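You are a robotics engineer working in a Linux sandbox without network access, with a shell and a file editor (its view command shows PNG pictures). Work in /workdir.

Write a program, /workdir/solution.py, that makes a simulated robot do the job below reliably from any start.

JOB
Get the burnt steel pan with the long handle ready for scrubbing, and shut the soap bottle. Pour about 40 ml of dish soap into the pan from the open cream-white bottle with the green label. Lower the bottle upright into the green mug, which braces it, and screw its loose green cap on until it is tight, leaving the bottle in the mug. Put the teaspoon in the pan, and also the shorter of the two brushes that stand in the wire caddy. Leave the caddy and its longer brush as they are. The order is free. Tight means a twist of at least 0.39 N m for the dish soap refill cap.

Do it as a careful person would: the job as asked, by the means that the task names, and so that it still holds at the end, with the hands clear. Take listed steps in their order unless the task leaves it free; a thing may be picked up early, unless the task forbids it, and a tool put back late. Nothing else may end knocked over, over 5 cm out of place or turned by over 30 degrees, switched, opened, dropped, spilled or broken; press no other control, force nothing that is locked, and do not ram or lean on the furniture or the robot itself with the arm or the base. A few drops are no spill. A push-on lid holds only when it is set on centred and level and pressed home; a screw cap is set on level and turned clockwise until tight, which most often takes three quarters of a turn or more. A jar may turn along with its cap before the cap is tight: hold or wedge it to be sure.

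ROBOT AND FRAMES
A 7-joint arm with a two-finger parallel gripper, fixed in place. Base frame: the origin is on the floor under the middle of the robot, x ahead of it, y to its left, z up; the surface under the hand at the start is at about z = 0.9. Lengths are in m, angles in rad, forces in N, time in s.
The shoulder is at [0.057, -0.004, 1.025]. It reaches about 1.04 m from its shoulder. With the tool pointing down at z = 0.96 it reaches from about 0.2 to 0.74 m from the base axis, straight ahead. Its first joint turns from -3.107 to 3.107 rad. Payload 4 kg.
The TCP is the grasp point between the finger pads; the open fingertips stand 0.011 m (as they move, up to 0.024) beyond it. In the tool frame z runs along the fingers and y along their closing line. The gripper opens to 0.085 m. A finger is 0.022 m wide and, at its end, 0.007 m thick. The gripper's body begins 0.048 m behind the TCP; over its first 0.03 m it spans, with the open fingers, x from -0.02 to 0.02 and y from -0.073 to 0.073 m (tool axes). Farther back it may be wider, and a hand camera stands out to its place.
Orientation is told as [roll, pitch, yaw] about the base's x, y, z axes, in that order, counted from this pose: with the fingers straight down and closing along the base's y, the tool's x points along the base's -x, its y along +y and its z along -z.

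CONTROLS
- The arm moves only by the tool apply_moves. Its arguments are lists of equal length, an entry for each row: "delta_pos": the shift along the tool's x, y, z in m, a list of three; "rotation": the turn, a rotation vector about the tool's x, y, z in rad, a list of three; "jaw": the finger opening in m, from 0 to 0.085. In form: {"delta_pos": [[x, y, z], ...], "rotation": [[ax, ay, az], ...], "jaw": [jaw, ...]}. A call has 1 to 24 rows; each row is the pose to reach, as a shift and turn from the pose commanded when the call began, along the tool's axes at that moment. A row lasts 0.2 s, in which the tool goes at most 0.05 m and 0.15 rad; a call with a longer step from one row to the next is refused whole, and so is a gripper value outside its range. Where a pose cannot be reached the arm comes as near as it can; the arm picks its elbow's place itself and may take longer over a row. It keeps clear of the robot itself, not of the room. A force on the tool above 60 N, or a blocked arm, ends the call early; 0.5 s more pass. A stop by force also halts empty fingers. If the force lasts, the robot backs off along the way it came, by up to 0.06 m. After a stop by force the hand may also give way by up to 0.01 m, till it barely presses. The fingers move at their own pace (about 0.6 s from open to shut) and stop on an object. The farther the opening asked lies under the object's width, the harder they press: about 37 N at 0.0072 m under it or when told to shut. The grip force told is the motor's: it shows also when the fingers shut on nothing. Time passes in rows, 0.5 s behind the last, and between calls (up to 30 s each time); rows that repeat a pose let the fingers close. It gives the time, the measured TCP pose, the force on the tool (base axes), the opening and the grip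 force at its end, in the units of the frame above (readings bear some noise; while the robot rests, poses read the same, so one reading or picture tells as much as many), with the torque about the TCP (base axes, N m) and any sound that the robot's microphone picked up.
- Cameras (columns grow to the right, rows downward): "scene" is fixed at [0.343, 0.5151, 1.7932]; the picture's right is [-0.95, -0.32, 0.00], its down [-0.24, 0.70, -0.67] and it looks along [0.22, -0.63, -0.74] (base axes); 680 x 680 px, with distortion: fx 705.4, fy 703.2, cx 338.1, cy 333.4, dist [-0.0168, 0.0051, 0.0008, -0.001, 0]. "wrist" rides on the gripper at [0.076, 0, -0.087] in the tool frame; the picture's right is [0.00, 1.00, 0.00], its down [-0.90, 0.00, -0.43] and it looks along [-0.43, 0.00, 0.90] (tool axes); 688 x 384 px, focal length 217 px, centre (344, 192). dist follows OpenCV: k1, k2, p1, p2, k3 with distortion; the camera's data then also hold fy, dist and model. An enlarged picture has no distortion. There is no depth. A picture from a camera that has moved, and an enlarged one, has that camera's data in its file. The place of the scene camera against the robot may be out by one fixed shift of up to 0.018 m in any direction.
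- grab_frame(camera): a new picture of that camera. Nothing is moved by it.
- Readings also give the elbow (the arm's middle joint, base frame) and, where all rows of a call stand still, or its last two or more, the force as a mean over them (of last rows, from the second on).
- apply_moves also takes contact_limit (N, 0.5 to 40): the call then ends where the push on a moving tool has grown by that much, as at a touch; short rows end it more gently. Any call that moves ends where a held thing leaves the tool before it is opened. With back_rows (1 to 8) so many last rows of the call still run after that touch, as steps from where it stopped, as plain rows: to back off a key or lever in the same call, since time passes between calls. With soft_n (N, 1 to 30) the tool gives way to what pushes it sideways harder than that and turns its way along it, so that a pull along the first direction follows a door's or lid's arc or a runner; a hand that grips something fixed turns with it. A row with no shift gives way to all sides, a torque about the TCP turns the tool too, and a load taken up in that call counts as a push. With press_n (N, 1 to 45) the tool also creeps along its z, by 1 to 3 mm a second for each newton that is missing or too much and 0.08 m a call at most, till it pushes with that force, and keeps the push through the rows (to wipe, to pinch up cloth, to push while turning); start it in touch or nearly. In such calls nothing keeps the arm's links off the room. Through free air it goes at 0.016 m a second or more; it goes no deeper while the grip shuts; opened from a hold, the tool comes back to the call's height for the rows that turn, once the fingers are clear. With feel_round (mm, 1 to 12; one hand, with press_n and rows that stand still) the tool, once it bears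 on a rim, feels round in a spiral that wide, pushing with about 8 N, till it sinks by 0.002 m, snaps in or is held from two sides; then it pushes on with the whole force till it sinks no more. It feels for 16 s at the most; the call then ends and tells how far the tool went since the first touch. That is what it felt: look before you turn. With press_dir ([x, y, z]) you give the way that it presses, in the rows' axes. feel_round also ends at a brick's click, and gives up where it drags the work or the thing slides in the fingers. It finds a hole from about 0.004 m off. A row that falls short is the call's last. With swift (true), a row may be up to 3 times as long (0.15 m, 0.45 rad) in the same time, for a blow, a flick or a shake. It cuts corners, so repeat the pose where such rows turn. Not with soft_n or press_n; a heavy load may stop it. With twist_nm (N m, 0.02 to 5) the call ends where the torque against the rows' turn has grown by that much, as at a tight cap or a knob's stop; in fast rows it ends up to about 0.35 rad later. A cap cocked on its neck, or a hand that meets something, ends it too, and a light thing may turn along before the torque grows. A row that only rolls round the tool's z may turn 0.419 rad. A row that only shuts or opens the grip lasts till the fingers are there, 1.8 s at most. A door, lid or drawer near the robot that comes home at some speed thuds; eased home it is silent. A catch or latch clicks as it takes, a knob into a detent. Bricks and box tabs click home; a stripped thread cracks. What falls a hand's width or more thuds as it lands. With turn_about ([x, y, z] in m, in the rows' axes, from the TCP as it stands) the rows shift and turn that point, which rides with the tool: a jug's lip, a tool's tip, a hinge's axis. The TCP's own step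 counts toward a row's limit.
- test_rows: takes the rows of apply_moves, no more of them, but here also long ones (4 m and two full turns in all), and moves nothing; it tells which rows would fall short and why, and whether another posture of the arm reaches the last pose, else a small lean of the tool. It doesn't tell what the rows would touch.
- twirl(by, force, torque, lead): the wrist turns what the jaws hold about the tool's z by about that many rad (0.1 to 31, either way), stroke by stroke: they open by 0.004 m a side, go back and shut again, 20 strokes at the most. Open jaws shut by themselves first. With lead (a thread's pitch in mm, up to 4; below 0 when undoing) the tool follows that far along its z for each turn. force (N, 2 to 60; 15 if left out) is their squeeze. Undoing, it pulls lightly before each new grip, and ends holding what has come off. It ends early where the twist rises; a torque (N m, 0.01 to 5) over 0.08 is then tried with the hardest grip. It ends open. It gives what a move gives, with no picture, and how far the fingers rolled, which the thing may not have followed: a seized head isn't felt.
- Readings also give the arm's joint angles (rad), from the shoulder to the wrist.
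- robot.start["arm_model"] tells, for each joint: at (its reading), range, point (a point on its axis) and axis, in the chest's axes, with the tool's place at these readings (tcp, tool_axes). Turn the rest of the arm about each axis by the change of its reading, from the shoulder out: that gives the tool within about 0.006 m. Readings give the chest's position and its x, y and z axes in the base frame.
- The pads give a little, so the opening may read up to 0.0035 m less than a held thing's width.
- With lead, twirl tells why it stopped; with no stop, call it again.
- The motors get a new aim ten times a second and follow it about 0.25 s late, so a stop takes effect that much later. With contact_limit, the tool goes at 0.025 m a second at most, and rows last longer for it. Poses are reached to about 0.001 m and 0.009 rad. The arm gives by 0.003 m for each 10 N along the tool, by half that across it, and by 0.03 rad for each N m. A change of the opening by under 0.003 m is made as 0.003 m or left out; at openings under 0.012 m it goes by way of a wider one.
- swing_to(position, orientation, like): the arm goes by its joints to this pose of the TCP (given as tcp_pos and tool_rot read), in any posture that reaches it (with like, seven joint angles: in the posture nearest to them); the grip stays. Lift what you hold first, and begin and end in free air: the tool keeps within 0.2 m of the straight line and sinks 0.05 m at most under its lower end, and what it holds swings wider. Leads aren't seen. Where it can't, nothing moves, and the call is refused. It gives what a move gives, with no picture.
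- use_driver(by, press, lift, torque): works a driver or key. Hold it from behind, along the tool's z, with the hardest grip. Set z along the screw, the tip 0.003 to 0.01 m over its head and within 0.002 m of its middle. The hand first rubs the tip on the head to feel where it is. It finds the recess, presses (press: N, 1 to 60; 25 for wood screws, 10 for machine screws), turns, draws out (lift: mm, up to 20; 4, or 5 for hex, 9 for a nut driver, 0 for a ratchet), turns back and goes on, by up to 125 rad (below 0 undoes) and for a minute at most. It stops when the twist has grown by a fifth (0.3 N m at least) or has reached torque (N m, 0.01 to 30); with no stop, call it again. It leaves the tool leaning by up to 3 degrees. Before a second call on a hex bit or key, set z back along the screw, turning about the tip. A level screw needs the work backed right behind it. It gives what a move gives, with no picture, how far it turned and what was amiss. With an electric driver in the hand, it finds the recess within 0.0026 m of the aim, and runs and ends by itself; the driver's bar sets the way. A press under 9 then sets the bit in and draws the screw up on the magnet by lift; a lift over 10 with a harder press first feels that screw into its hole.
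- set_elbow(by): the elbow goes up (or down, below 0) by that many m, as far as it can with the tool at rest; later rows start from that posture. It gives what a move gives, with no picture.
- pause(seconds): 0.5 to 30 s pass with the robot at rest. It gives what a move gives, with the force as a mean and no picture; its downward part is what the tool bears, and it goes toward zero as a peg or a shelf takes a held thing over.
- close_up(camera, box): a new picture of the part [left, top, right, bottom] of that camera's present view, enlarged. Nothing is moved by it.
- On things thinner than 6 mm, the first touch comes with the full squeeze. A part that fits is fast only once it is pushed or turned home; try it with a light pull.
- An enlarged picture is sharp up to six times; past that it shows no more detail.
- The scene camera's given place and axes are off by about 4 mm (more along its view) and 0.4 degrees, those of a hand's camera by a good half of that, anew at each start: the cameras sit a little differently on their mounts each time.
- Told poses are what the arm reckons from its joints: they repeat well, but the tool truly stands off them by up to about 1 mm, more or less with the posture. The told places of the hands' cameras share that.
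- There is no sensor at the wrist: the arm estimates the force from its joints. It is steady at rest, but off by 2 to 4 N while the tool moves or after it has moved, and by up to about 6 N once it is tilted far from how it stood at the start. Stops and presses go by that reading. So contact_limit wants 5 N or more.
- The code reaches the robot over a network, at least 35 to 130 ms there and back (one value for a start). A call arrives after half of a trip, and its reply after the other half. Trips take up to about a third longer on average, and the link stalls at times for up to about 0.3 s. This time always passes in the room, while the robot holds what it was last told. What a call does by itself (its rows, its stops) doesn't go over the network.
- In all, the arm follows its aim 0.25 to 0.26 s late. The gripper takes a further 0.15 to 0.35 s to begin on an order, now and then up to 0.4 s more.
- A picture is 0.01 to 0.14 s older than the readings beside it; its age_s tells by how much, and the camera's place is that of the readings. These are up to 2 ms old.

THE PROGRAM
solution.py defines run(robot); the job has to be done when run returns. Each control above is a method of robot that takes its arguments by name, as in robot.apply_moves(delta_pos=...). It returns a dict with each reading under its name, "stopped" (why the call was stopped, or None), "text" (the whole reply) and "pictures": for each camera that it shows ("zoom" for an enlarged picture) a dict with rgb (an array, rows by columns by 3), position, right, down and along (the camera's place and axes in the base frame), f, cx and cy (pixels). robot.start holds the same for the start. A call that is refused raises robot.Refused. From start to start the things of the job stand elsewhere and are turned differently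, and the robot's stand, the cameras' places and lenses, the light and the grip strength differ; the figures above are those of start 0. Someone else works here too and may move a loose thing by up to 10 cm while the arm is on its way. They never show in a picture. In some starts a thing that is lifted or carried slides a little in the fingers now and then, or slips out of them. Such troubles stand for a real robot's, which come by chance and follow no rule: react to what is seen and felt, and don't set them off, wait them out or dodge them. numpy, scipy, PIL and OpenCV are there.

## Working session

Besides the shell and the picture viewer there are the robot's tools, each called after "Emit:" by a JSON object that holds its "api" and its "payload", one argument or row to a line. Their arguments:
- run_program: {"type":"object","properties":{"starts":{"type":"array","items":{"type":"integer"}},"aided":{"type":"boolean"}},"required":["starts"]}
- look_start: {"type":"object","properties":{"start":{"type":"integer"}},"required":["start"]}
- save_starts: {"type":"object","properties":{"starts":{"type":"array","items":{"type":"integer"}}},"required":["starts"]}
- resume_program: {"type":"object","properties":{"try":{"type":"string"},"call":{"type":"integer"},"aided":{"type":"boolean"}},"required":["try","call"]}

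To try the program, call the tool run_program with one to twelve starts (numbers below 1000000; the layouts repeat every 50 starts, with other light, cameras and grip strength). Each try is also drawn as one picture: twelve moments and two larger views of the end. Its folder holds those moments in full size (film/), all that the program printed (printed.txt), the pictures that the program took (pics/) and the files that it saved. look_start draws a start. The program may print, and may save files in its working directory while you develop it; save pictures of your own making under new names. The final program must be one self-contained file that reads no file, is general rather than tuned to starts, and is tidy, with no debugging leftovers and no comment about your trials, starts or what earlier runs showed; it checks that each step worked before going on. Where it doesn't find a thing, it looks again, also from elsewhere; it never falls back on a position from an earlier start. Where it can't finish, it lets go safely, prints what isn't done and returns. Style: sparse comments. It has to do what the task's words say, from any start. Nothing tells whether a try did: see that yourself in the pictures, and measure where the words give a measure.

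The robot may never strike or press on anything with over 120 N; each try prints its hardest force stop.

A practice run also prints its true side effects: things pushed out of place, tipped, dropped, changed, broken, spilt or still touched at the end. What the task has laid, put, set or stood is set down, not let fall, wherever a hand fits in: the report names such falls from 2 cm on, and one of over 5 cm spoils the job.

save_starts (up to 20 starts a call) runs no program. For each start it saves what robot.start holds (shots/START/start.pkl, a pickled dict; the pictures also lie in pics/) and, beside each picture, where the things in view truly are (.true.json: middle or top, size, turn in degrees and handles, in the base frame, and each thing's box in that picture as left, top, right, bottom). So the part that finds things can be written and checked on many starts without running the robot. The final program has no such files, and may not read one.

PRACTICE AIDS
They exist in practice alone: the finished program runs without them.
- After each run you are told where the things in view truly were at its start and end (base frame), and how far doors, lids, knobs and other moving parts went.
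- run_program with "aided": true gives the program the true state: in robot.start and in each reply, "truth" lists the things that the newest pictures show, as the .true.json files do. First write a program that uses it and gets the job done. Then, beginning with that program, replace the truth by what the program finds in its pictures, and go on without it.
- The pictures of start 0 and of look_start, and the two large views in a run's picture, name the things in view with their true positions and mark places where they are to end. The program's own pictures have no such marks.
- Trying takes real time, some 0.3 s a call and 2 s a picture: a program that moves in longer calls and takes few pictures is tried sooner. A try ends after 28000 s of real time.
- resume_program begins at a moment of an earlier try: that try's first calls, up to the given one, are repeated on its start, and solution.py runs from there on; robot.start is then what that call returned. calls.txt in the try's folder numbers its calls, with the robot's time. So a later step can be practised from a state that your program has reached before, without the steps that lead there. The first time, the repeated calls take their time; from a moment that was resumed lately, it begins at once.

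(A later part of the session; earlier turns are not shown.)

Emit:
{"api": "run_program", "payload": {
  "starts": [604,605,606,607,608,609,610,611,612,613,614,615]
}}

```text
start 604: the program ran to its end; ended at 420 s after 251 calls; force stops 0; side effects: none; picture: runs/056_start604/film.png
truly, at the start (base frame, m): dish soap refill bottle middle [0.599, -0.099, 0.995], turned 135.0 degrees; burnt milk pan middle [0.813, -0.154, 0.949], turned 70.0 degrees; used mug middle [0.294, -0.175, 0.947], turned 62.0 degrees; used teaspoon middle [0.508, -0.217, 0.907], turned 96.0 degrees; coconut fibre pot brush middle [0.763, 0.185, 1.004], turned 130.0 degrees; dish soap refill cap middle [0.48, -0.1, 0.909], turned -90.0 degrees; tap spout middle [0.673, 0.368, 1.193], turned to 0.0 degrees (shut 0.0, open 55.0)
truly, at the end (base frame, m): dish soap refill bottle middle [0.284, -0.188, 1.002], turned 44.0 degrees; burnt milk pan middle [0.813, -0.154, 0.949], turned 70.0 degrees; used mug middle [0.296, -0.175, 0.947], turned 51.0 degrees; used teaspoon middle [0.791, -0.244, 0.944], turned 162.0 degrees; coconut fibre pot brush middle [0.798, -0.219, 0.957], turned 128.0 degrees; soap pump middle [0.791, 0.077, 1.051], slid to -0.0 (shut 0.0, open 0.011); pump collar middle [0.798, 0.077, 0.985], turned -91.0 degrees; soap dispenser middle [0.798, 0.077, 0.98], turned -91.0 degrees; greasy dinner plate middle [0.575, -0.47, 0.912], turned -90.0 degrees; wire hanging clip middle [0.747, 0.117, 0.935], turned -90.0 degrees; used teacup middle [0.8, -0.565, 0.931], turned -60.0 degrees; wire sink caddy middle [0.805, 0.134, 0.958], turned -90.0 degrees; wooden dish brush middle [0.81, 0.191, 1.03], turned 145.0 degrees
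truly, parts that move: tap spout turns from 0 (shut) to 55 (open) degrees: 0 at the start, 0 to 0 on the way, 0 at the end; soap pump slides from 0 (shut) to 11 (open) mm: -0 at the start, -0 to -0 on the way, -0 at the end; clip jaw turns from -20 (shut) to 24 (open) degrees: -0 at the start, -0 to -0 on the way, -0 at the end; tap lever turns from 0 (shut) to 18 (open) degrees: 0 at the start, 0 to 0 on the way, 0 at the end; tap heat hub turns from 0 (shut) to 70 (open) degrees: -0 at the start, -0 to -0 on the way, -0 at the end
Soap poured: 42 ml. Twist on the cap: 0.43 N m.

start 605: the program ran to its end; ended at 461 s after 259 calls; force stops 0; side effects: none; picture: runs/056_start605/film.png
truly, at the start (base frame, m): dish soap refill bottle middle [0.582, -0.147, 0.995], turned -85.0 degrees; burnt milk pan middle [0.763, -0.075, 0.949], turned 90.0 degrees; used mug middle [0.318, -0.076, 0.947], turned -62.0 degrees; used teaspoon middle [0.484, -0.169, 0.907], turned -64.0 degrees; coconut fibre pot brush middle [0.763, 0.235, 1.004], turned 130.0 degrees; dish soap refill cap middle [0.48, -0.05, 0.909], turned -90.0 degrees
truly, at the end (base frame, m): dish soap refill bottle middle [0.312, -0.057, 1.002], turned -159.0 degrees; burnt milk pan middle [0.763, -0.075, 0.949], turned 90.0 degrees; used mug middle [0.316, -0.074, 0.947], turned -75.0 degrees; used teaspoon middle [0.774, -0.175, 0.947], turned 169.0 degrees; coconut fibre pot brush middle [0.773, -0.145, 0.957], turned 122.0 degrees; soap pump middle [0.791, 0.127, 1.051], slid to -0.0 (shut 0.0, open 0.011); pump collar middle [0.798, 0.127, 0.985], turned -91.0 degrees; soap dispenser middle [0.798, 0.127, 0.98], turned -91.0 degrees; wire hanging clip middle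 [0.747, 0.168, 0.935], turned -90.0 degrees; clip jaw middle [0.723, 0.167, 0.924], turned to -0.0 degrees (shut -20.0, open 24.0); greasy dinner plate middle [0.575, -0.42, 0.912], turned -90.0 degrees; wire sink caddy middle [0.805, 0.185, 0.958], turned -90.0 degrees; wooden dish brush middle [0.81, 0.241, 1.03], turned 145.0 degrees; dish soap refill cap middle [0.312, -0.057, 1.092], turned -104.0 degrees; striped knitted scrubber middle [0.729, 0.17, 0.86], its own corners [[0.726, 0.213, 0.813], [0.728, 0.138, 0.805], [0.735, 0.127, 0.906], [0.727, 0.201, 0.915]], 14% lying open; used teacup middle [0.8, -0.515, 0.931], turned -60.0 degrees
truly, parts that move: tap spout turns from 0 (shut) to 55 (open) degrees: 0 at the start, 0 to 0 on the way, 0 at the end; soap pump slides from 0 (shut) to 11 (open) mm: -0 at the start, -0 to -0 on the way, -0 at the end; cutlery unit drawer slides from 0 (shut) to 565 (open) mm: 0 at the start, 0 to 0 on the way, 0 at the end; clip jaw turns from -20 (shut) to 24 (open) degrees: -0 at the start, -0 to -0 on the way, -0 at the end; tap lever turns from 0 (shut) to 18 (open) degrees: 0 at the start, 0 to 0 on the way, 0 at the end; tap heat hub turns from 0 (shut) to 70 (open) degrees: -0 at the start, -0 to -0 on the way, -0 at the end
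Soap poured: 39 ml. Twist on the cap: 0.50 N m.

start 606: the program ran to its end; ended at 536 s after 313 calls; force stops 0; side effects: none; picture: runs/056_start606/film.png
truly, at the start (base frame, m): dish soap refill bottle middle [0.644, -0.299, 0.995], turned -90.0 degrees; burnt milk pan middle [0.763, -0.175, 0.949], turned 90.0 degrees; used mug middle [0.227, -0.181, 0.947], turned -24.0 degrees; used teaspoon middle [0.502, -0.27, 0.907], turned -124.0 degrees; coconut fibre pot brush middle [0.763, 0.135, 1.004], turned 130.0 degrees; dish soap refill cap middle [0.48, -0.15, 0.909], turned -90.0 degrees
truly, at the end (base frame, m): burnt milk pan middle [0.763, -0.175, 0.949], turned 90.0 degrees; used mug middle [0.227, -0.184, 0.947], turned -28.0 degrees; used teaspoon middle [0.761, -0.27, 0.944], turned 153.0 degrees; coconut fibre pot brush middle [0.774, -0.247, 0.957], turned 108.0 degrees; soap pump middle [0.791, 0.027, 1.051], slid to -0.0 (shut 0.0, open 0.011); pump collar middle [0.799, 0.027, 0.985], turned -91.0 degrees; soap dispenser middle [0.798, 0.027, 0.98], turned -91.0 degrees; wire hanging clip middle [0.747, 0.067, 0.935], turned -90.0 degrees; clip jaw middle [0.723, 0.067, 0.924], turned to -0.0 degrees (shut -20.0, open 24.0); wire sink caddy middle [0.806, 0.084, 0.958], turned -90.0 degrees; greasy dinner plate middle [0.575, -0.52, 0.912], turned -90.0 degrees; wooden dish brush middle [0.811, 0.14, 1.03], turned 145.0 degrees; striped knitted scrubber middle [0.728, 0.07, 0.86], its own corners [[0.726, 0.113, 0.813], [0.727, 0.038, 0.805], [0.735, 0.027, 0.906], [0.728, 0.101, 0.915]], 16% lying open; used teacup middle [0.8, -0.615, 0.931], turned -60.0 degrees
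truly, parts that move: tap spout turns from 0 (shut) to 55 (open) degrees: 0 at the start, 0 to 0 on the way, 0 at the end; soap pump slides from 0 (shut) to 11 (open) mm: -0 at the start, -0 to -0 on the way, -0 at the end; clip jaw turns from -20 (shut) to 24 (open) degrees: -0 at the start, -0 to -0 on the way, -0 at the end; cutlery unit drawer slides from 0 (shut) to 565 (open) mm: 0 at the start, 0 to 0 on the way, 0 at the end; tap lever turns from 0 (shut) to 18 (open) degrees: 0 at the start, 0 to 0 on the way, 0 at the end; tap heat hub turns from 0 (shut) to 70 (open) degrees: -0 at the start, -0 to -0 on the way, -0 at the end
The soap step was broken off: the dose is not measured out.
The spoon step was broken off: the spoon did not come up with the hand.
Soap poured: 39 ml. Twist on the cap: 0.45 N m.

start 607: the program ran to its end; ended at 603 s after 328 calls; force stops 0; side effects: none; picture: runs/056_start607/film.png
truly, at the start (base frame, m): dish soap refill bottle middle [0.601, -0.166, 0.995], turned -40.0 degrees; burnt milk pan middle [0.763, -0.125, 0.949], turned 90.0 degrees; used mug middle [0.257, -0.116, 0.947], turned -96.0 degrees; used teaspoon middle [0.542, -0.286, 0.907], turned -175.0 degrees; coconut fibre pot brush middle [0.762, 0.185, 1.004], turned 130.0 degrees; dish soap refill cap middle [0.48, -0.1, 0.909], turned -90.0 degrees; soap pump middle [0.791, 0.076, 1.051], slid to -0.0 (shut 0.0, open 0.011)
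truly, at the end (base frame, m): dish soap refill bottle middle [0.258, -0.098, 1.002], turned 95.0 degrees; burnt milk pan middle [0.763, -0.125, 0.949], turned 90.0 degrees; used mug middle [0.255, -0.115, 0.947], turned -100.0 degrees; used teaspoon middle [0.767, -0.224, 0.945], turned 165.0 degrees; coconut fibre pot brush middle [0.773, -0.196, 0.957], turned 116.0 degrees; soap pump middle [0.791, 0.077, 1.051], slid to -0.0 (shut 0.0, open 0.011); pump collar middle [0.798, 0.077, 0.985], turned -91.0 degrees; soap dispenser middle [0.798, 0.077, 0.98], turned -91.0 degrees; wire hanging clip middle [0.747, 0.117, 0.935], turned -90.0 degrees; clip jaw middle [0.723, 0.116, 0.924], turned to -0.0 degrees (shut -20.0, open 24.0); greasy dinner plate middle [0.575, -0.47, 0.912], turned -90.0 degrees; wire sink caddy middle [0.805, 0.134, 0.958], turned -90.0 degrees; striped knitted scrubber middle [0.728, 0.12, 0.86], its own corners [[0.726, 0.163, 0.813], [0.727, 0.088, 0.805], [0.735, 0.077, 0.906], [0.728, 0.151, 0.915]], 15% lying open; used teacup middle [0.8, -0.565, 0.931], turned -60.0 degrees
truly, parts that move: soap pump slides from 0 (shut) to 11 (open) mm: -0 at the start, -0 to -0 on the way, -0 at the end; tap spout turns from 0 (shut) to 55 (open) degrees: 0 at the start, 0 to 0 on the way, 0 at the end; clip jaw turns from -20 (shut) to 24 (open) degrees: -0 at the start, -0 to -0 on the way, -0 at the end; tap lever turns from 0 (shut) to 18 (open) degrees: 0 at the start, 0 to 0 on the way, 0 at the end; cutlery unit drawer slides from 0 (shut) to 565 (open) mm: 0 at the start, 0 to 0 on the way, 0 at the end; tap heat hub turns from 0 (shut) to 70 (open) degrees: -0 at the start, -0 to -0 on the way, -0 at the end
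The soap step was broken off: the dose is not measured out.
The spoon step was broken off: the spoon was not where the hand went for it.
Soap poured: 41 ml. Twist on the cap: 0.56 N m.

start 608: the program ran to its end; ended at 443 s after 253 calls; force stops 0; side effects: none; picture: runs/056_start608/film.png
truly, at the start (base frame, m): dish soap refill bottle middle [0.626, -0.218, 0.995], turned 120.0 degrees; burnt milk pan middle [0.763, -0.175, 0.949], turned 90.0 degrees; used mug middle [0.232, -0.303, 0.947], turned 144.0 degrees; used teaspoon middle [0.482, -0.285, 0.907], turned -173.0 degrees; coconut fibre pot brush middle [0.763, 0.135, 1.004], turned 130.0 degrees; dish soap refill cap middle [0.48, -0.15, 0.909], turned -90.0 degrees; soap pump middle [0.791, 0.026, 1.051], slid to -0.0 (shut 0.0, open 0.011)
truly, at the end (base frame, m): dish soap refill bottle middle [0.245, -0.314, 1.002], turned 9.0 degrees; burnt milk pan middle [0.763, -0.175, 0.949], turned 90.0 degrees; used mug middle [0.232, -0.302, 0.947], turned 138.0 degrees; used teaspoon middle [0.767, -0.275, 0.946], turned 160.0 degrees; coconut fibre pot brush middle [0.774, -0.247, 0.957], turned 109.0 degrees; soap pump middle [0.791, 0.028, 1.051], slid to -0.0 (shut 0.0, open 0.011); pump collar middle [0.798, 0.028, 0.985], turned -91.0 degrees; soap dispenser middle [0.798, 0.028, 0.98], turned -91.0 degrees; wire hanging clip middle [0.747, 0.069, 0.935], turned -90.0 degrees; clip jaw middle [0.722, 0.068, 0.924], turned to -0.0 degrees (shut -20.0, open 24.0); greasy dinner plate middle [0.575, -0.52, 0.912], turned -90.0 degrees; wire sink caddy middle [0.805, 0.086, 0.958], turned -90.0 degrees; wooden dish brush middle [0.81, 0.142, 1.03], turned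 145.0 degrees; striped knitted scrubber middle [0.729, 0.071, 0.86], its own corners [[0.726, 0.114, 0.813], [0.728, 0.039, 0.805], [0.735, 0.028, 0.906], [0.727, 0.102, 0.914]], 13% lying open; used teacup middle [0.8, -0.615, 0.931], turned -60.0 degrees
truly, parts that move: soap pump slides from 0 (shut) to 11 (open) mm: -0 at the start, -0 to -0 on the way, -0 at the end; tap spout turns from 0 (shut) to 55 (open) degrees: 0 at the start, 0 to 0 on the way, 0 at the end; cutlery unit drawer slides from 0 (shut) to 565 (open) mm: 0 at the start, 0 to 0 on the way, 0 at the end; clip jaw turns from -20 (shut) to 24 (open) degrees: -0 at the start, -0 to -0 on the way, -0 at the end; tap lever turns from 0 (shut) to 18 (open) degrees: 0 at the start, 0 to 0 on the way, 0 at the end; tap heat hub turns from 0 (shut) to 70 (open) degrees: -0 at the start, -0 to -0 on the way, -0 at the end
Soap poured: 38 ml. Twist on the cap: 0.46 N m.

start 609: the program ran to its end; ended at 428 s after 246 calls; force stops 0; side effects: none; picture: runs/056_start609/film.png
truly, at the start (base frame, m): dish soap refill bottle middle [0.614, -0.227, 0.995], turned 169.0 degrees; burnt milk pan middle [0.807, -0.149, 0.949], turned 60.0 degrees; used mug middle [0.33, -0.092, 0.947], turned 20.0 degrees; used teaspoon middle [0.467, -0.234, 0.907], turned -107.0 degrees; coconut fibre pot brush middle [0.763, 0.185, 1.004], turned 130.0 degrees; dish soap refill cap middle [0.48, -0.1, 0.909], turned -90.0 degrees; greasy dinner plate middle [0.575, -0.47, 0.912], turned -90.0 degrees; cutlery unit drawer middle [0.448, -0.38, 0.777], slid to 0.0 (shut 0.0, open 0.565)
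truly, at the end (base frame, m): dish soap refill bottle middle [0.311, -0.098, 1.002], turned 123.0 degrees; burnt milk pan middle [0.807, -0.149, 0.949], turned 60.0 degrees; used mug middle [0.329, -0.094, 0.947], turned 14.0 degrees; used teaspoon middle [0.771, -0.236, 0.943], turned 165.0 degrees; coconut fibre pot brush middle [0.78, -0.209, 0.957], turned 123.0 degrees; soap pump middle [0.791, 0.077, 1.051], slid to -0.0 (shut 0.0, open 0.011); pump collar middle [0.798, 0.077, 0.985], turned -91.0 degrees; soap dispenser middle [0.798, 0.077, 0.98], turned -91.0 degrees; wire hanging clip middle [0.747, 0.117, 0.935], turned -90.0 degrees; clip jaw middle [0.722, 0.116, 0.924], turned to -0.0 degrees (shut -20.0, open 24.0); greasy dinner plate middle [0.575, -0.47, 0.912], turned -90.0 degrees; wire sink caddy middle [0.805, 0.134, 0.958], turned -90.0 degrees; wooden dish brush middle [0.81, 0.191, 1.03], turned 146.0 degrees; striped knitted scrubber middle [0.729, 0.12, 0.86], its own corners [[0.726, 0.163, 0.813], [0.728, 0.088, 0.805], [0.735, 0.077, 0.906], [0.727, 0.151, 0.914]], 14% lying open; used teacup middle [0.8, -0.565, 0.931], turned -60.0 degrees; dish soap refill cap middle [0.311, -0.098, 1.092], turned -82.0 degrees
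truly, parts that move: cutlery unit drawer slides from 0 (shut) to 565 (open) mm: 0 at the start, 0 to 0 on the way, 0 at the end; tap spout turns from 0 (shut) to 55 (open) degrees: 0 at the start, 0 to 0 on the way, 0 at the end; soap pump slides from 0 (shut) to 11 (open) mm: -0 at the start, -0 to -0 on the way, -0 at the end; clip jaw turns from -20 (shut) to 24 (open) degrees: -0 at the start, -0 to -0 on the way, -0 at the end; tap lever turns from 0 (shut) to 18 (open) degrees: 0 at the start, 0 to 0 on the way, 0 at the end; tap heat hub turns from 0 (shut) to 70 (open) degrees: -0 at the start, -0 to -0 on the way, -0 at the end
Soap poured: 38 ml. Twist on the cap: 0.53 N m.

start 610: the program ran to its end; ended at 419 s after 251 calls; force stops 0; side effects: none; picture: runs/056_start610/film.png
truly, at the start (base frame, m): dish soap refill bottle middle [0.631, -0.102, 0.995], turned -65.0 degrees; burnt milk pan middle [0.763, -0.125, 0.949], turned 90.0 degrees; used mug middle [0.248, -0.448, 0.947], turned 151.0 degrees; used teaspoon middle [0.456, -0.179, 0.907], turned 31.0 degrees; coconut fibre pot brush middle [0.763, 0.185, 1.004], turned 130.0 degrees
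truly, at the end (base frame, m): dish soap refill bottle middle [0.263, -0.457, 1.002], turned 178.0 degrees; burnt milk pan middle [0.763, -0.125, 0.949], turned 90.0 degrees; used mug middle [0.249, -0.447, 0.947], turned 145.0 degrees; used teaspoon middle [0.767, -0.224, 0.945], turned 165.0 degrees; coconut fibre pot brush middle [0.773, -0.196, 0.957], turned 116.0 degrees; soap pump middle [0.791, 0.078, 1.051], slid to -0.0 (shut 0.0, open 0.011); pump collar middle [0.798, 0.078, 0.985], turned -91.0 degrees; soap dispenser middle [0.798, 0.078, 0.98], turned -91.0 degrees; wire hanging clip middle [0.747, 0.118, 0.935], turned -90.0 degrees; clip jaw middle [0.723, 0.117, 0.924], turned to -0.0 degrees (shut -20.0, open 24.0); greasy dinner plate middle [0.575, -0.47, 0.912], turned -90.0 degrees; wire sink caddy middle [0.805, 0.135, 0.958], turned -90.0 degrees; wooden dish brush middle [0.811, 0.192, 1.03], turned 145.0 degrees; striped knitted scrubber middle [0.729, 0.121, 0.86], its own corners [[0.726, 0.164, 0.813], [0.728, 0.088, 0.805], [0.735, 0.078, 0.906], [0.727, 0.152, 0.914]], 13% lying open; used teacup middle [0.8, -0.565, 0.931], turned -60.0 degrees
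truly, parts that move: soap pump slides from 0 (shut) to 11 (open) mm: -0 at the start, -0 to -0 on the way, -0 at the end; tap spout turns from 0 (shut) to 55 (open) degrees: 0 at the start, 0 to 0 on the way, 0 at the end; cutlery unit drawer slides from 0 (shut) to 565 (open) mm: 0 at the start, 0 to 0 on the way, 0 at the end; clip jaw turns from -20 (shut) to 24 (open) degrees: -0 at the start, -0 to -0 on the way, -0 at the end; tap lever turns from 0 (shut) to 18 (open) degrees: 0 at the start, 0 to 0 on the way, 0 at the end; tap heat hub turns from 0 (shut) to 70 (open) degrees: -0 at the start, -0 to -0 on the way, -0 at the end
Soap poured: 40 ml. Twist on the cap: 0.51 N m.

start 611: the program ran to its end; ended at 518 s after 302 calls; force stops 0; side effects: none; picture: runs/056_start611/film.png
truly, at the start (base frame, m): dish soap refill bottle middle [0.625, -0.017, 0.995], turned -92.0 degrees; burnt milk pan middle [0.813, -0.075, 0.949], turned 90.0 degrees; used mug middle [0.288, -0.035, 0.947], turned 130.0 degrees; used teaspoon middle [0.661, -0.159, 0.907], turned -119.0 degrees; coconut fibre pot brush middle [0.813, 0.235, 1.004], turned 130.0 degrees; dish soap refill cap middle [0.53, -0.05, 0.909], turned -90.0 degrees
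truly, at the end (base frame, m): dish soap refill bottle middle [0.299, -0.047, 1.002], turned 172.0 degrees; burnt milk pan middle [0.813, -0.075, 0.949], turned 90.0 degrees; used mug middle [0.291, -0.032, 0.947], turned 121.0 degrees; used teaspoon middle [0.818, -0.171, 0.943], turned 175.0 degrees; coconut fibre pot brush middle [0.823, -0.142, 0.959], turned 115.0 degrees; soap pump middle [0.841, 0.128, 1.051], slid to -0.0 (shut 0.0, open 0.011); pump collar middle [0.848, 0.127, 0.985], turned -91.0 degrees; soap dispenser middle [0.848, 0.127, 0.98], turned -91.0 degrees; wire hanging clip middle [0.796, 0.168, 0.935], turned -90.0 degrees; clip jaw middle [0.772, 0.167, 0.924], turned to -0.0 degrees (shut -20.0, open 24.0); wooden dish brush middle [0.859, 0.241, 1.03], turned 145.0 degrees; wire sink caddy middle [0.854, 0.185, 0.958], turned -90.0 degrees; greasy dinner plate middle [0.625, -0.42, 0.912], turned -90.0 degrees; striped knitted scrubber middle [0.779, 0.17, 0.86], its own corners [[0.776, 0.214, 0.813], [0.778, 0.138, 0.805], [0.785, 0.127, 0.906], [0.777, 0.202, 0.914]], 13% lying open; used teacup middle [0.85, -0.515, 0.931], turned -60.0 degrees
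truly, parts that move: tap spout turns from 0 (shut) to 55 (open) degrees: 0 at the start, 0 to 0 on the way, 0 at the end; soap pump slides from 0 (shut) to 11 (open) mm: -0 at the start, -0 to -0 on the way, -0 at the end; clip jaw turns from -20 (shut) to 24 (open) degrees: -0 at the start, -0 to -0 on the way, -0 at the end; tap lever turns from 0 (shut) to 18 (open) degrees: 0 at the start, 0 to 0 on the way, 0 at the end; cutlery unit drawer slides from 0 (shut) to 565 (open) mm: 0 at the start, 0 to 0 on the way, 0 at the end; tap heat hub turns from 0 (shut) to 70 (open) degrees: -0 at the start, -0 to -0 on the way, -0 at the end
The soap step was broken off: the dose is not measured out.
Soap poured: 41 ml. Twist on the cap: 0.40 N m.

start 612: the program ran to its end; ended at 429 s after 253 calls; force stops 0; side effects: none; picture: runs/056_start612/film.png
truly, at the start (base frame, m): dish soap refill bottle middle [0.645, -0.191, 0.995], turned 89.0 degrees; burnt milk pan middle [0.82, -0.161, 0.949], turned 112.0 degrees; used mug middle [0.306, -0.428, 0.947], turned 178.0 degrees; used teaspoon middle [0.517, -0.228, 0.907], turned -153.0 degrees; coconut fibre pot brush middle [0.813, 0.185, 1.004], turned 130.0 degrees
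truly, at the end (base frame, m): dish soap refill bottle middle [0.324, -0.429, 1.002], turned -11.0 degrees; burnt milk pan middle [0.82, -0.161, 0.949], turned 112.0 degrees; used mug middle [0.307, -0.427, 0.947], turned 173.0 degrees; used teaspoon middle [0.857, -0.257, 0.947], turned 164.0 degrees; coconut fibre pot brush middle [0.858, -0.227, 0.957], turned 114.0 degrees; soap pump middle [0.841, 0.078, 1.051], slid to -0.0 (shut 0.0, open 0.011); pump collar middle [0.848, 0.077, 0.985], turned -91.0 degrees; soap dispenser middle [0.848, 0.077, 0.98], turned -91.0 degrees; greasy dinner plate middle [0.625, -0.47, 0.912], turned -90.0 degrees; clip jaw middle [0.772, 0.117, 0.924], turned to -0.0 degrees (shut -20.0, open 24.0); wire hanging clip middle [0.796, 0.118, 0.935], turned -90.0 degrees; wooden dish brush middle [0.859, 0.191, 1.03], turned 145.0 degrees; wire sink caddy middle [0.855, 0.135, 0.958], turned -90.0 degrees; used teacup middle [0.85, -0.565, 0.931], turned -60.0 degrees; striped knitted scrubber middle [0.779, 0.12, 0.86], its own corners [[0.776, 0.163, 0.813], [0.778, 0.088, 0.805], [0.785, 0.077, 0.906], [0.777, 0.151, 0.914]], 14% lying open
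truly, parts that move: tap spout turns from 0 (shut) to 55 (open) degrees: 0 at the start, 0 to 0 on the way, 0 at the end; soap pump slides from 0 (shut) to 11 (open) mm: -0 at the start, -0 to -0 on the way, -0 at the end; clip jaw turns from -20 (shut) to 24 (open) degrees: -0 at the start, -0 to -0 on the way, -0 at the end; tap lever turns from 0 (shut) to 18 (open) degrees: 0 at the start, 0 to 0 on the way, 0 at the end; tap heat hub turns from 0 (shut) to 70 (open) degrees: -0 at the start, -0 to -0 on the way, -0 at the end
Soap poured: 40 ml. Twist on the cap: 0.47 N m.

start 613: the program ran to its end; ended at 445 s after 262 calls; force stops 0; side effects: none; picture: runs/056_start613/film.png
truly, at the start (base frame, m): dish soap refill bottle middle [0.627, -0.081, 0.995], turned 97.0 degrees; burnt milk pan middle [0.763, -0.125, 0.949], turned 90.0 degrees; used mug middle [0.247, -0.252, 0.947], turned -161.0 degrees; used teaspoon middle [0.514, -0.242, 0.907], turned 144.0 degrees; coconut fibre pot brush middle [0.763, 0.185, 1.004], turned 130.0 degrees; tap spout middle [0.673, 0.368, 1.193], turned to 0.0 degrees (shut 0.0, open 55.0); wooden dish brush middle [0.81, 0.19, 1.03], turned 146.0 degrees; tap lever middle [0.782, 0.28, 1.033], turned to 0.0 degrees (shut 0.0, open 18.0); dish soap refill cap middle [0.48, -0.1, 0.909], turned -90.0 degrees; tap heat hub middle [0.77, 0.305, 0.997], turned to -0.0 degrees (shut 0.0, open 70.0); clip jaw middle [0.723, 0.116, 0.924], turned to -0.0 degrees (shut -20.0, open 24.0); soap pump middle [0.791, 0.076, 1.051], slid to -0.0 (shut 0.0, open 0.011); wire hanging clip middle [0.747, 0.117, 0.935], turned -90.0 degrees; pump collar middle [0.798, 0.076, 0.985], turned -91.0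 degrees
truly, at the end (base frame, m): dish soap refill bottle middle [0.262, -0.244, 1.002], turned 6.0 degrees; burnt milk pan middle [0.763, -0.125, 0.949], turned 90.0 degrees; used mug middle [0.245, -0.248, 0.947], turned -169.0 degrees; used teaspoon middle [0.764, -0.213, 0.942], turned 165.0 degrees; coconut fibre pot brush middle [0.773, -0.193, 0.959], turned 107.0 degrees; soap pump middle [0.791, 0.078, 1.051], slid to -0.0 (shut 0.0, open 0.011); pump collar middle [0.798, 0.077, 0.985], turned -91.0 degrees; soap dispenser middle [0.798, 0.077, 0.98], turned -91.0 degrees; wire hanging clip middle [0.746, 0.118, 0.935], turned -90.0 degrees; clip jaw middle [0.722, 0.117, 0.924], turned to -0.0 degrees (shut -20.0, open 24.0); greasy dinner plate middle [0.575, -0.47, 0.912], turned -90.0 degrees; wire sink caddy middle [0.805, 0.135, 0.958], turned -90.0 degrees; wooden dish brush middle [0.809, 0.191, 1.03], turned 145.0 degrees; striped knitted scrubber middle [0.729, 0.12, 0.86], its own corners [[0.726, 0.163, 0.813], [0.728, 0.088, 0.805], [0.735, 0.077, 0.906], [0.727, 0.151, 0.914]], 14% lying open; used teacup middle [0.8, -0.565, 0.931], turned -60.0 degrees
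truly, parts that move: tap spout turns from 0 (shut) to 55 (open) degrees: 0 at the start, 0 to 0 on the way, 0 at the end; tap lever turns from 0 (shut) to 18 (open) degrees: 0 at the start, 0 to 0 on the way, 0 at the end; tap heat hub turns from 0 (shut) to 70 (open) degrees: -0 at the start, -0 to -0 on the way, -0 at the end; clip jaw turns from -20 (shut) to 24 (open) degrees: -0 at the start, -0 to -0 on the way, -0 at the end; soap pump slides from 0 (shut) to 11 (open) mm: -0 at the start, -0 to -0 on the way, -0 at the end; cutlery unit drawer slides from 0 (shut) to 565 (open) mm: 0 at the start, 0 to 0 on the way, 0 at the end
Soap poured: 39 ml. Twist on the cap: 0.51 N m.

start 614: the program ran to its end; ended at 490 s after 303 calls; force stops 0; side effects: none; picture: runs/056_start614/film.png
truly, at the start (base frame, m): dish soap refill bottle middle [0.603, -0.109, 0.995], turned -78.0 degrees; burnt milk pan middle [0.858, -0.156, 0.949], turned 69.0 degrees; used mug middle [0.302, -0.364, 0.947], turned -162.0 degrees; used teaspoon middle [0.604, -0.203, 0.907], turned -18.0 degrees; coconut fibre pot brush middle [0.813, 0.185, 1.004], turned 130.0 degrees; dish soap refill cap middle [0.53, -0.1, 0.909], turned -90.0 degrees
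truly, at the end (base frame, m): dish soap refill bottle middle [0.322, -0.357, 1.002], turned -134.0 degrees; burnt milk pan middle [0.858, -0.156, 0.949], turned 69.0 degrees; used mug middle [0.304, -0.361, 0.947], turned -170.0 degrees; used teaspoon middle [0.831, -0.246, 0.942], turned -3.0 degrees; coconut fibre pot brush middle [0.841, -0.217, 0.96], turned 103.0 degrees; soap pump middle [0.841, 0.077, 1.051], slid to -0.0 (shut 0.0, open 0.011); pump collar middle [0.848, 0.077, 0.985], turned -91.0 degrees; soap dispenser middle [0.848, 0.077, 0.98], turned -91.0 degrees; greasy dinner plate middle [0.625, -0.47, 0.912], turned -90.0 degrees; wire hanging clip middle [0.797, 0.117, 0.935], turned -90.0 degrees; clip jaw middle [0.773, 0.116, 0.924], turned to -0.0 degrees (shut -20.0, open 24.0); wire sink caddy middle [0.855, 0.134, 0.958], turned -90.0 degrees; wooden dish brush middle [0.861, 0.191, 1.03], turned 146.0 degrees; used teacup middle [0.85, -0.565, 0.931], turned -60.0 degrees; striped knitted scrubber middle [0.778, 0.12, 0.86], its own corners [[0.776, 0.163, 0.813], [0.777, 0.087, 0.805], [0.785, 0.077, 0.906], [0.778, 0.151, 0.915]], 15% lying open
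truly, parts that move: tap spout turns from 0 (shut) to 55 (open) degrees: 0 at the start, 0 to 0 on the way, 0 at the end; cutlery unit drawer slides from 0 (shut) to 565 (open) mm: 0 at the start, 0 to 0 on the way, 0 at the end; soap pump slides from 0 (shut) to 11 (open) mm: -0 at the start, -0 to -0 on the way, -0 at the end; clip jaw turns from -20 (shut) to 24 (open) degrees: -0 at the start, -0 to -0 on the way, -0 at the end; tap lever turns from 0 (shut) to 18 (open) degrees: 0 at the start, 0 to 0 on the way, 0 at the end; tap heat hub turns from 0 (shut) to 70 (open) degrees: -0 at the start, -0 to -0 on the way, -0 at the end
The soap step was broken off: the dose is not measured out.
The soap step was broken off: the bottle did not come up with the hand.
Soap poured: 42 ml. Twist on the cap: 0.47 N m.

start 615: the program ran to its end; ended at 652 s after 408 calls; force stops 0; side effects: none; picture: runs/056_start615/film.png
truly, at the start (base frame, m): dish soap refill bottle middle [0.632, -0.119, 0.995], turned 166.0 degrees; burnt milk pan middle [0.813, -0.125, 0.949], turned 90.0 degrees; used mug middle [0.382, -0.156, 0.947], turned -61.0 degrees; used teaspoon middle [0.562, -0.221, 0.907], turned 32.0 degrees; coconut fibre pot brush middle [0.813, 0.185, 1.004], turned 130.0 degrees; dish soap refill cap middle [0.53, -0.1, 0.909], turned -90.0 degrees
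truly, at the end (base frame, m): dish soap refill bottle middle [0.369, -0.134, 1.002], turned 84.0 degrees; burnt milk pan middle [0.813, -0.125, 0.949], turned 90.0 degrees; used mug middle [0.375, -0.152, 0.947], turned -71.0 degrees; used teaspoon middle [0.819, -0.224, 0.946], turned 166.0 degrees; coconut fibre pot brush middle [0.823, -0.196, 0.957], turned 118.0 degrees; soap pump middle [0.841, 0.078, 1.051], slid to -0.0 (shut 0.0, open 0.011); pump collar middle [0.848, 0.077, 0.985], turned -91.0 degrees; soap dispenser middle [0.848, 0.077, 0.98], turned -91.0 degrees; wire hanging clip middle [0.797, 0.118, 0.935], turned -90.0 degrees; clip jaw middle [0.773, 0.117, 0.924], turned to -0.0 degrees (shut -20.0, open 24.0); wooden dish brush middle [0.86, 0.191, 1.03], turned 145.0 degrees; wire sink caddy middle [0.855, 0.135, 0.958], turned -90.0 degrees; greasy dinner plate middle [0.625, -0.47, 0.912], turned -90.0 degrees; dish soap refill cap middle [0.369, -0.134, 1.092], turned -107.0 degrees; striped knitted scrubber middle [0.779, 0.12, 0.86], its own corners [[0.776, 0.163, 0.813], [0.778, 0.088, 0.805], [0.785, 0.077, 0.906], [0.777, 0.152, 0.914]], 14% lying open; used teacup middle [0.85, -0.565, 0.931], turned -60.0 degrees
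truly, parts that move: tap spout turns from 0 (shut) to 55 (open) degrees: 0 at the start, 0 to 0 on the way, 0 at the end; soap pump slides from 0 (shut) to 11 (open) mm: -0 at the start, -0 to -0 on the way, -0 at the end; clip jaw turns from -20 (shut) to 24 (open) degrees: -0 at the start, -0 to -0 on the way, -0 at the end; tap lever turns from 0 (shut) to 18 (open) degrees: 0 at the start, 0 to 0 on the way, 0 at the end; tap heat hub turns from 0 (shut) to 70 (open) degrees: -0 at the start, -0 to -0 on the way, -0 at the end
The soap step was broken off: the bottle did not come up with the hand.
The soap step was broken off: the bottle did not come up with the hand.
The soap step was broken off: the bottle did not come up with the hand.
The soap step was broken off: the dose is not measured out.
The soap step was broken off: the dose is not measured out.
Soap poured: 37 ml. Twist on the cap: 0.52 N m.
```

```bash
cd /workdir && cmp solution.py dev/final_056.py && echo same; cat dev/ends.py; cat dev/caps.py; python3 dev/ends.py 056; cp view/a.png view/ends056.png; python3 dev/caps.py 056; cp view/a.png view/caps056.png
```

```text
same
import sys,glob
from PIL import Image,ImageDraw
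runs=sorted(glob.glob('/workdir/runs/%s_*'%sys.argv[1]))
W=310;n=len(runs);cols=5 if n<=10 else 6;rows=(n+cols-1)//cols
out=Image.new('RGB',(W*cols,W*rows*2))
for i,r in enumerate(runs):
    z=sorted(glob.glob(r+'/pics/*zoom*.png'))[-1]
    f=sorted(glob.glob(r+'/film/*.png'))[-1]
    x,y=(i%cols)*W,(i//cols)*W*2
    out.paste(Image.open(z).convert('RGB').resize((W,W)).point(lambda v:255*(v/255)**0.7),(x,y))
    im=Image.open(f).convert('RGB');w,h=im.size
    out.paste(im.crop((int(w*.12),int(h*.12),w,h)).resize((W,W)),(x,y+W))
    ImageDraw.Draw(out).text((x+4,y+4),r[-8:],fill='yellow')
out.save('/workdir/view/a.png')
import sys,glob,json,re
import numpy as np
sys.path.insert(0,'/workdir')
from PIL import Image,ImageDraw
runs=sorted(glob.glob('/workdir/runs/%s_*'%sys.argv[1]))
W=200;cols=6;out=Image.new('RGB',(W*cols,W*2))
for i,r in enumerate(runs):
    best=None
    for j in sorted(glob.glob(r+'/pics/*zoom.json')):
        d=json.load(open(j));p=np.array(d['position']);a=np.array(d['along'])
        if abs(p[2]-(0.907+0.196+0.07+0.087))<0.004 and abs(a[2]+0.902)<0.006: best=j
    x,y=(i%cols)*W,(i//cols)*W
    out.paste(Image.open(best[:-4]+'png').convert('RGB').resize((W,W)).point(lambda v:255*(v/255)**0.8),(x,y))
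    ImageDraw.Draw(out).text((x+4,y+4),r[-8:]+' '+best[-13:-10],fill='yellow')
out.save('/workdir/view/a.png')
```

View /workdir/view/ends056.png

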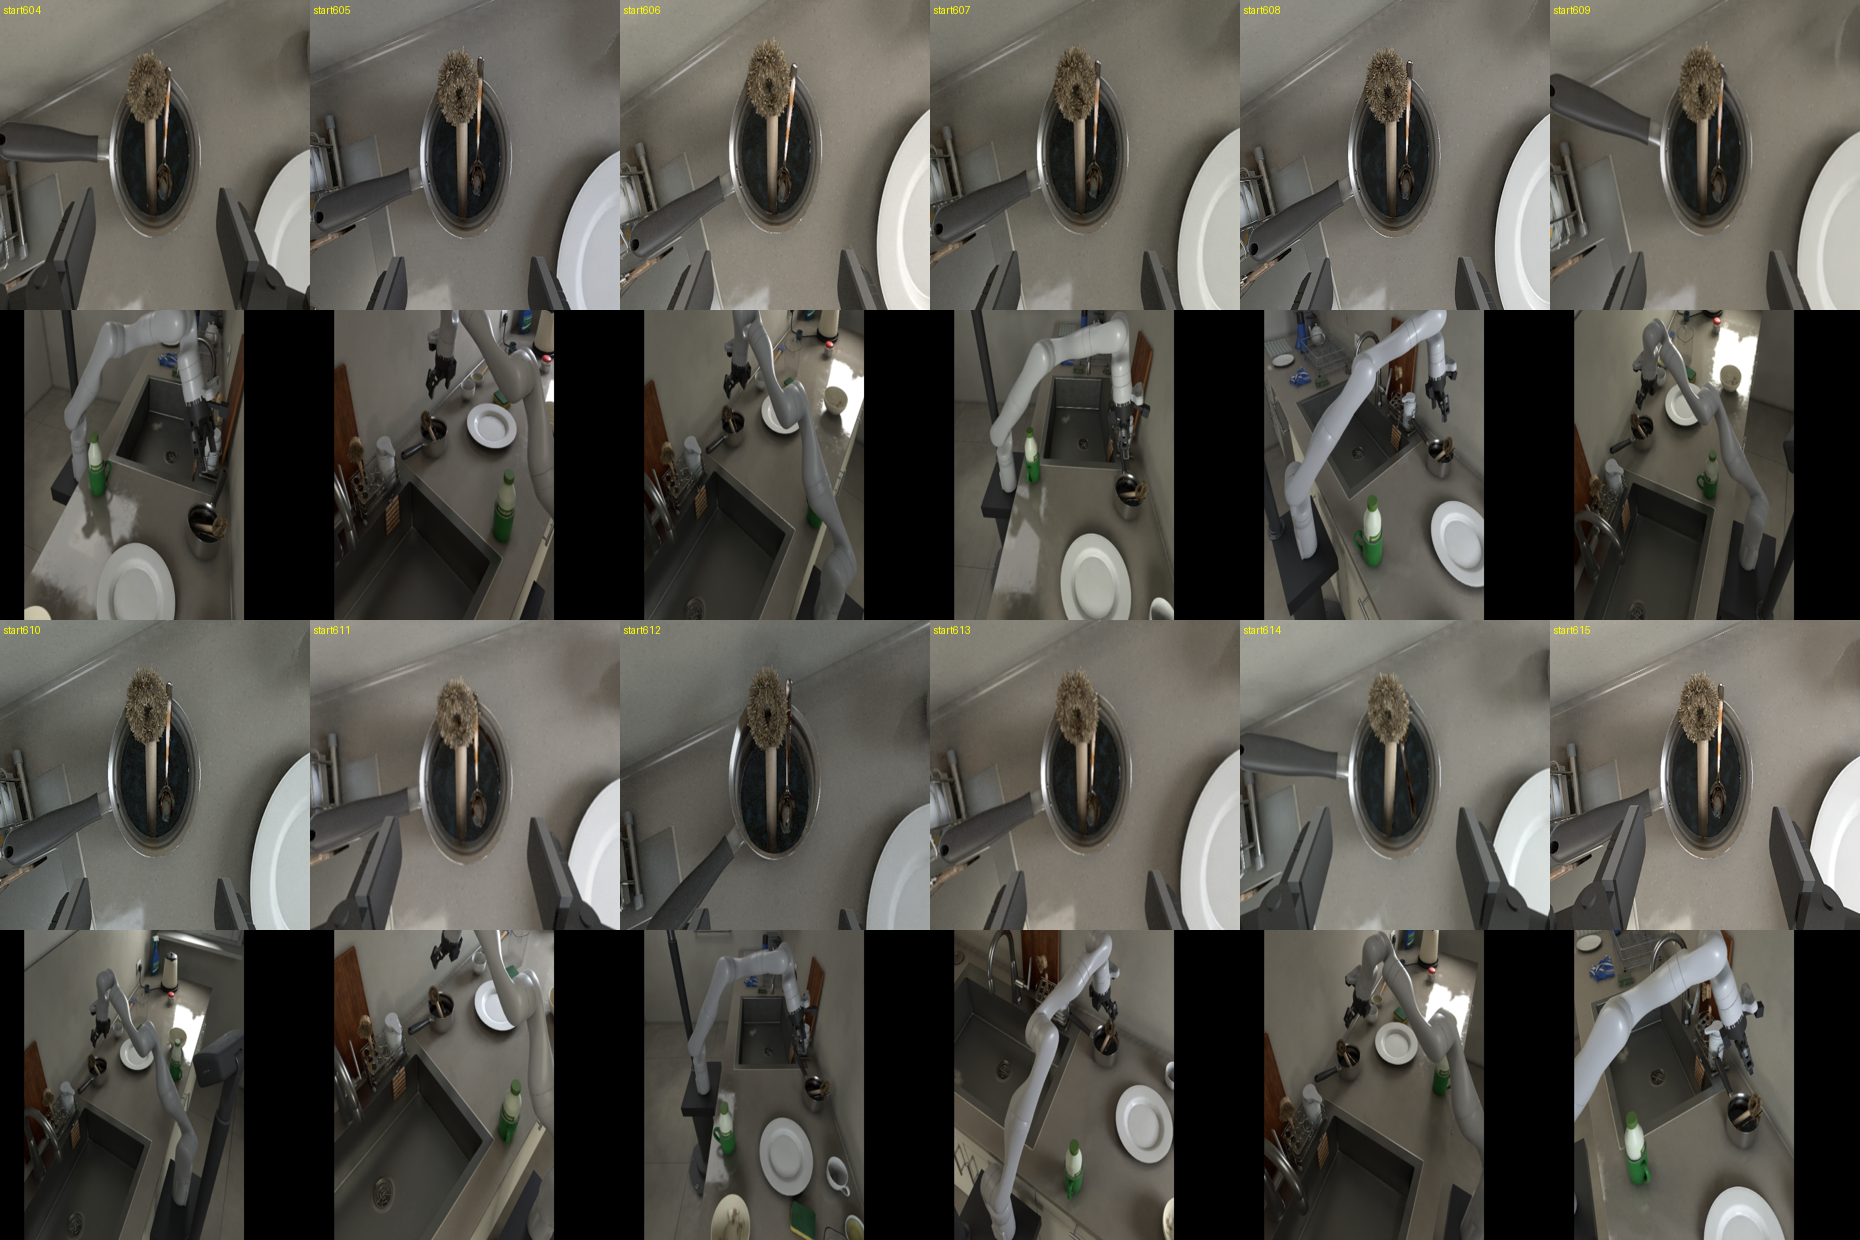

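View /workdir/view/caps056.png

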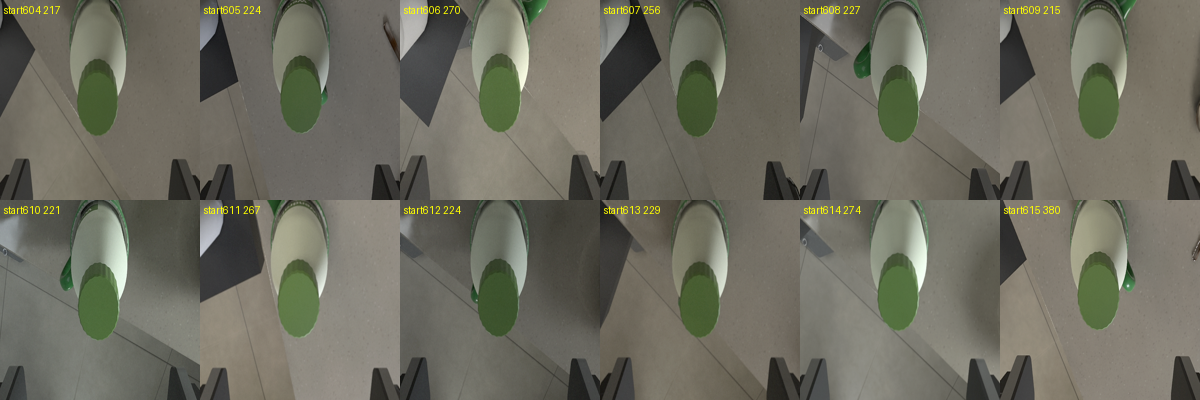

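```bash
cd /workdir && grep -n "#" solution.py | head -60; echo ---; grep -n -i -E "open\(|truth|pickle|imwrite|\.save|start ?[0-9]|trial|debug|earlier run" solution.py; echo ---; grep -n -E "^(import|from) " solution.py; echo ---; grep -n "print(" solution.py; wc -l solution.py
```

```text
16:# Sizes of the things; heights count from each thing's foot.
24:# The soap runs at RUNNINESS times the cube of what stands over the lip (ml and s).
25:# Of the level's fall right after a dose, the share FILM is still on the bottle's wall.
273:        self.sag = 0.0  # how much lower the hand stands than the arm reckons
786:# For each thing: its score in wide pictures, and the least score that is worth a closer look.
1071:# For each thing: the height of its top, the camera's distance from that, and half the width of its close-up.
1074:# Azimuth, reach, facing and tilt of the hand for pictures of the whole counter; the second round looks from elsewhere.
1326:        # The same shift from the same place is an alarm that a look from above has since disproved.
1618:        # Near pictures aren't asked again where they have once missed a thing that had not moved.
1884:        # A longer strain could turn the mug along.
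1946:        # The brush rests on its heavy head, with its handle in the air.
---
---
2:import contextlib
3:import itertools
5:import cv2
6:import numpy as np
7:from scipy import ndimage, optimize, signal
8:from scipy.spatial.transform import Rotation
---
2031:                print(f"The {step.__name__} step was broken off: {trouble}.")
2041:        print(f"Nothing is done: {trouble}.")
2048:            print(f"Not done: {task} ({trouble}).")
2050:    print(f"Soap poured: {job.poured:.0f} ml. Twist on the cap: {job.twist():.2f} N m.")
2050 solution.py
```

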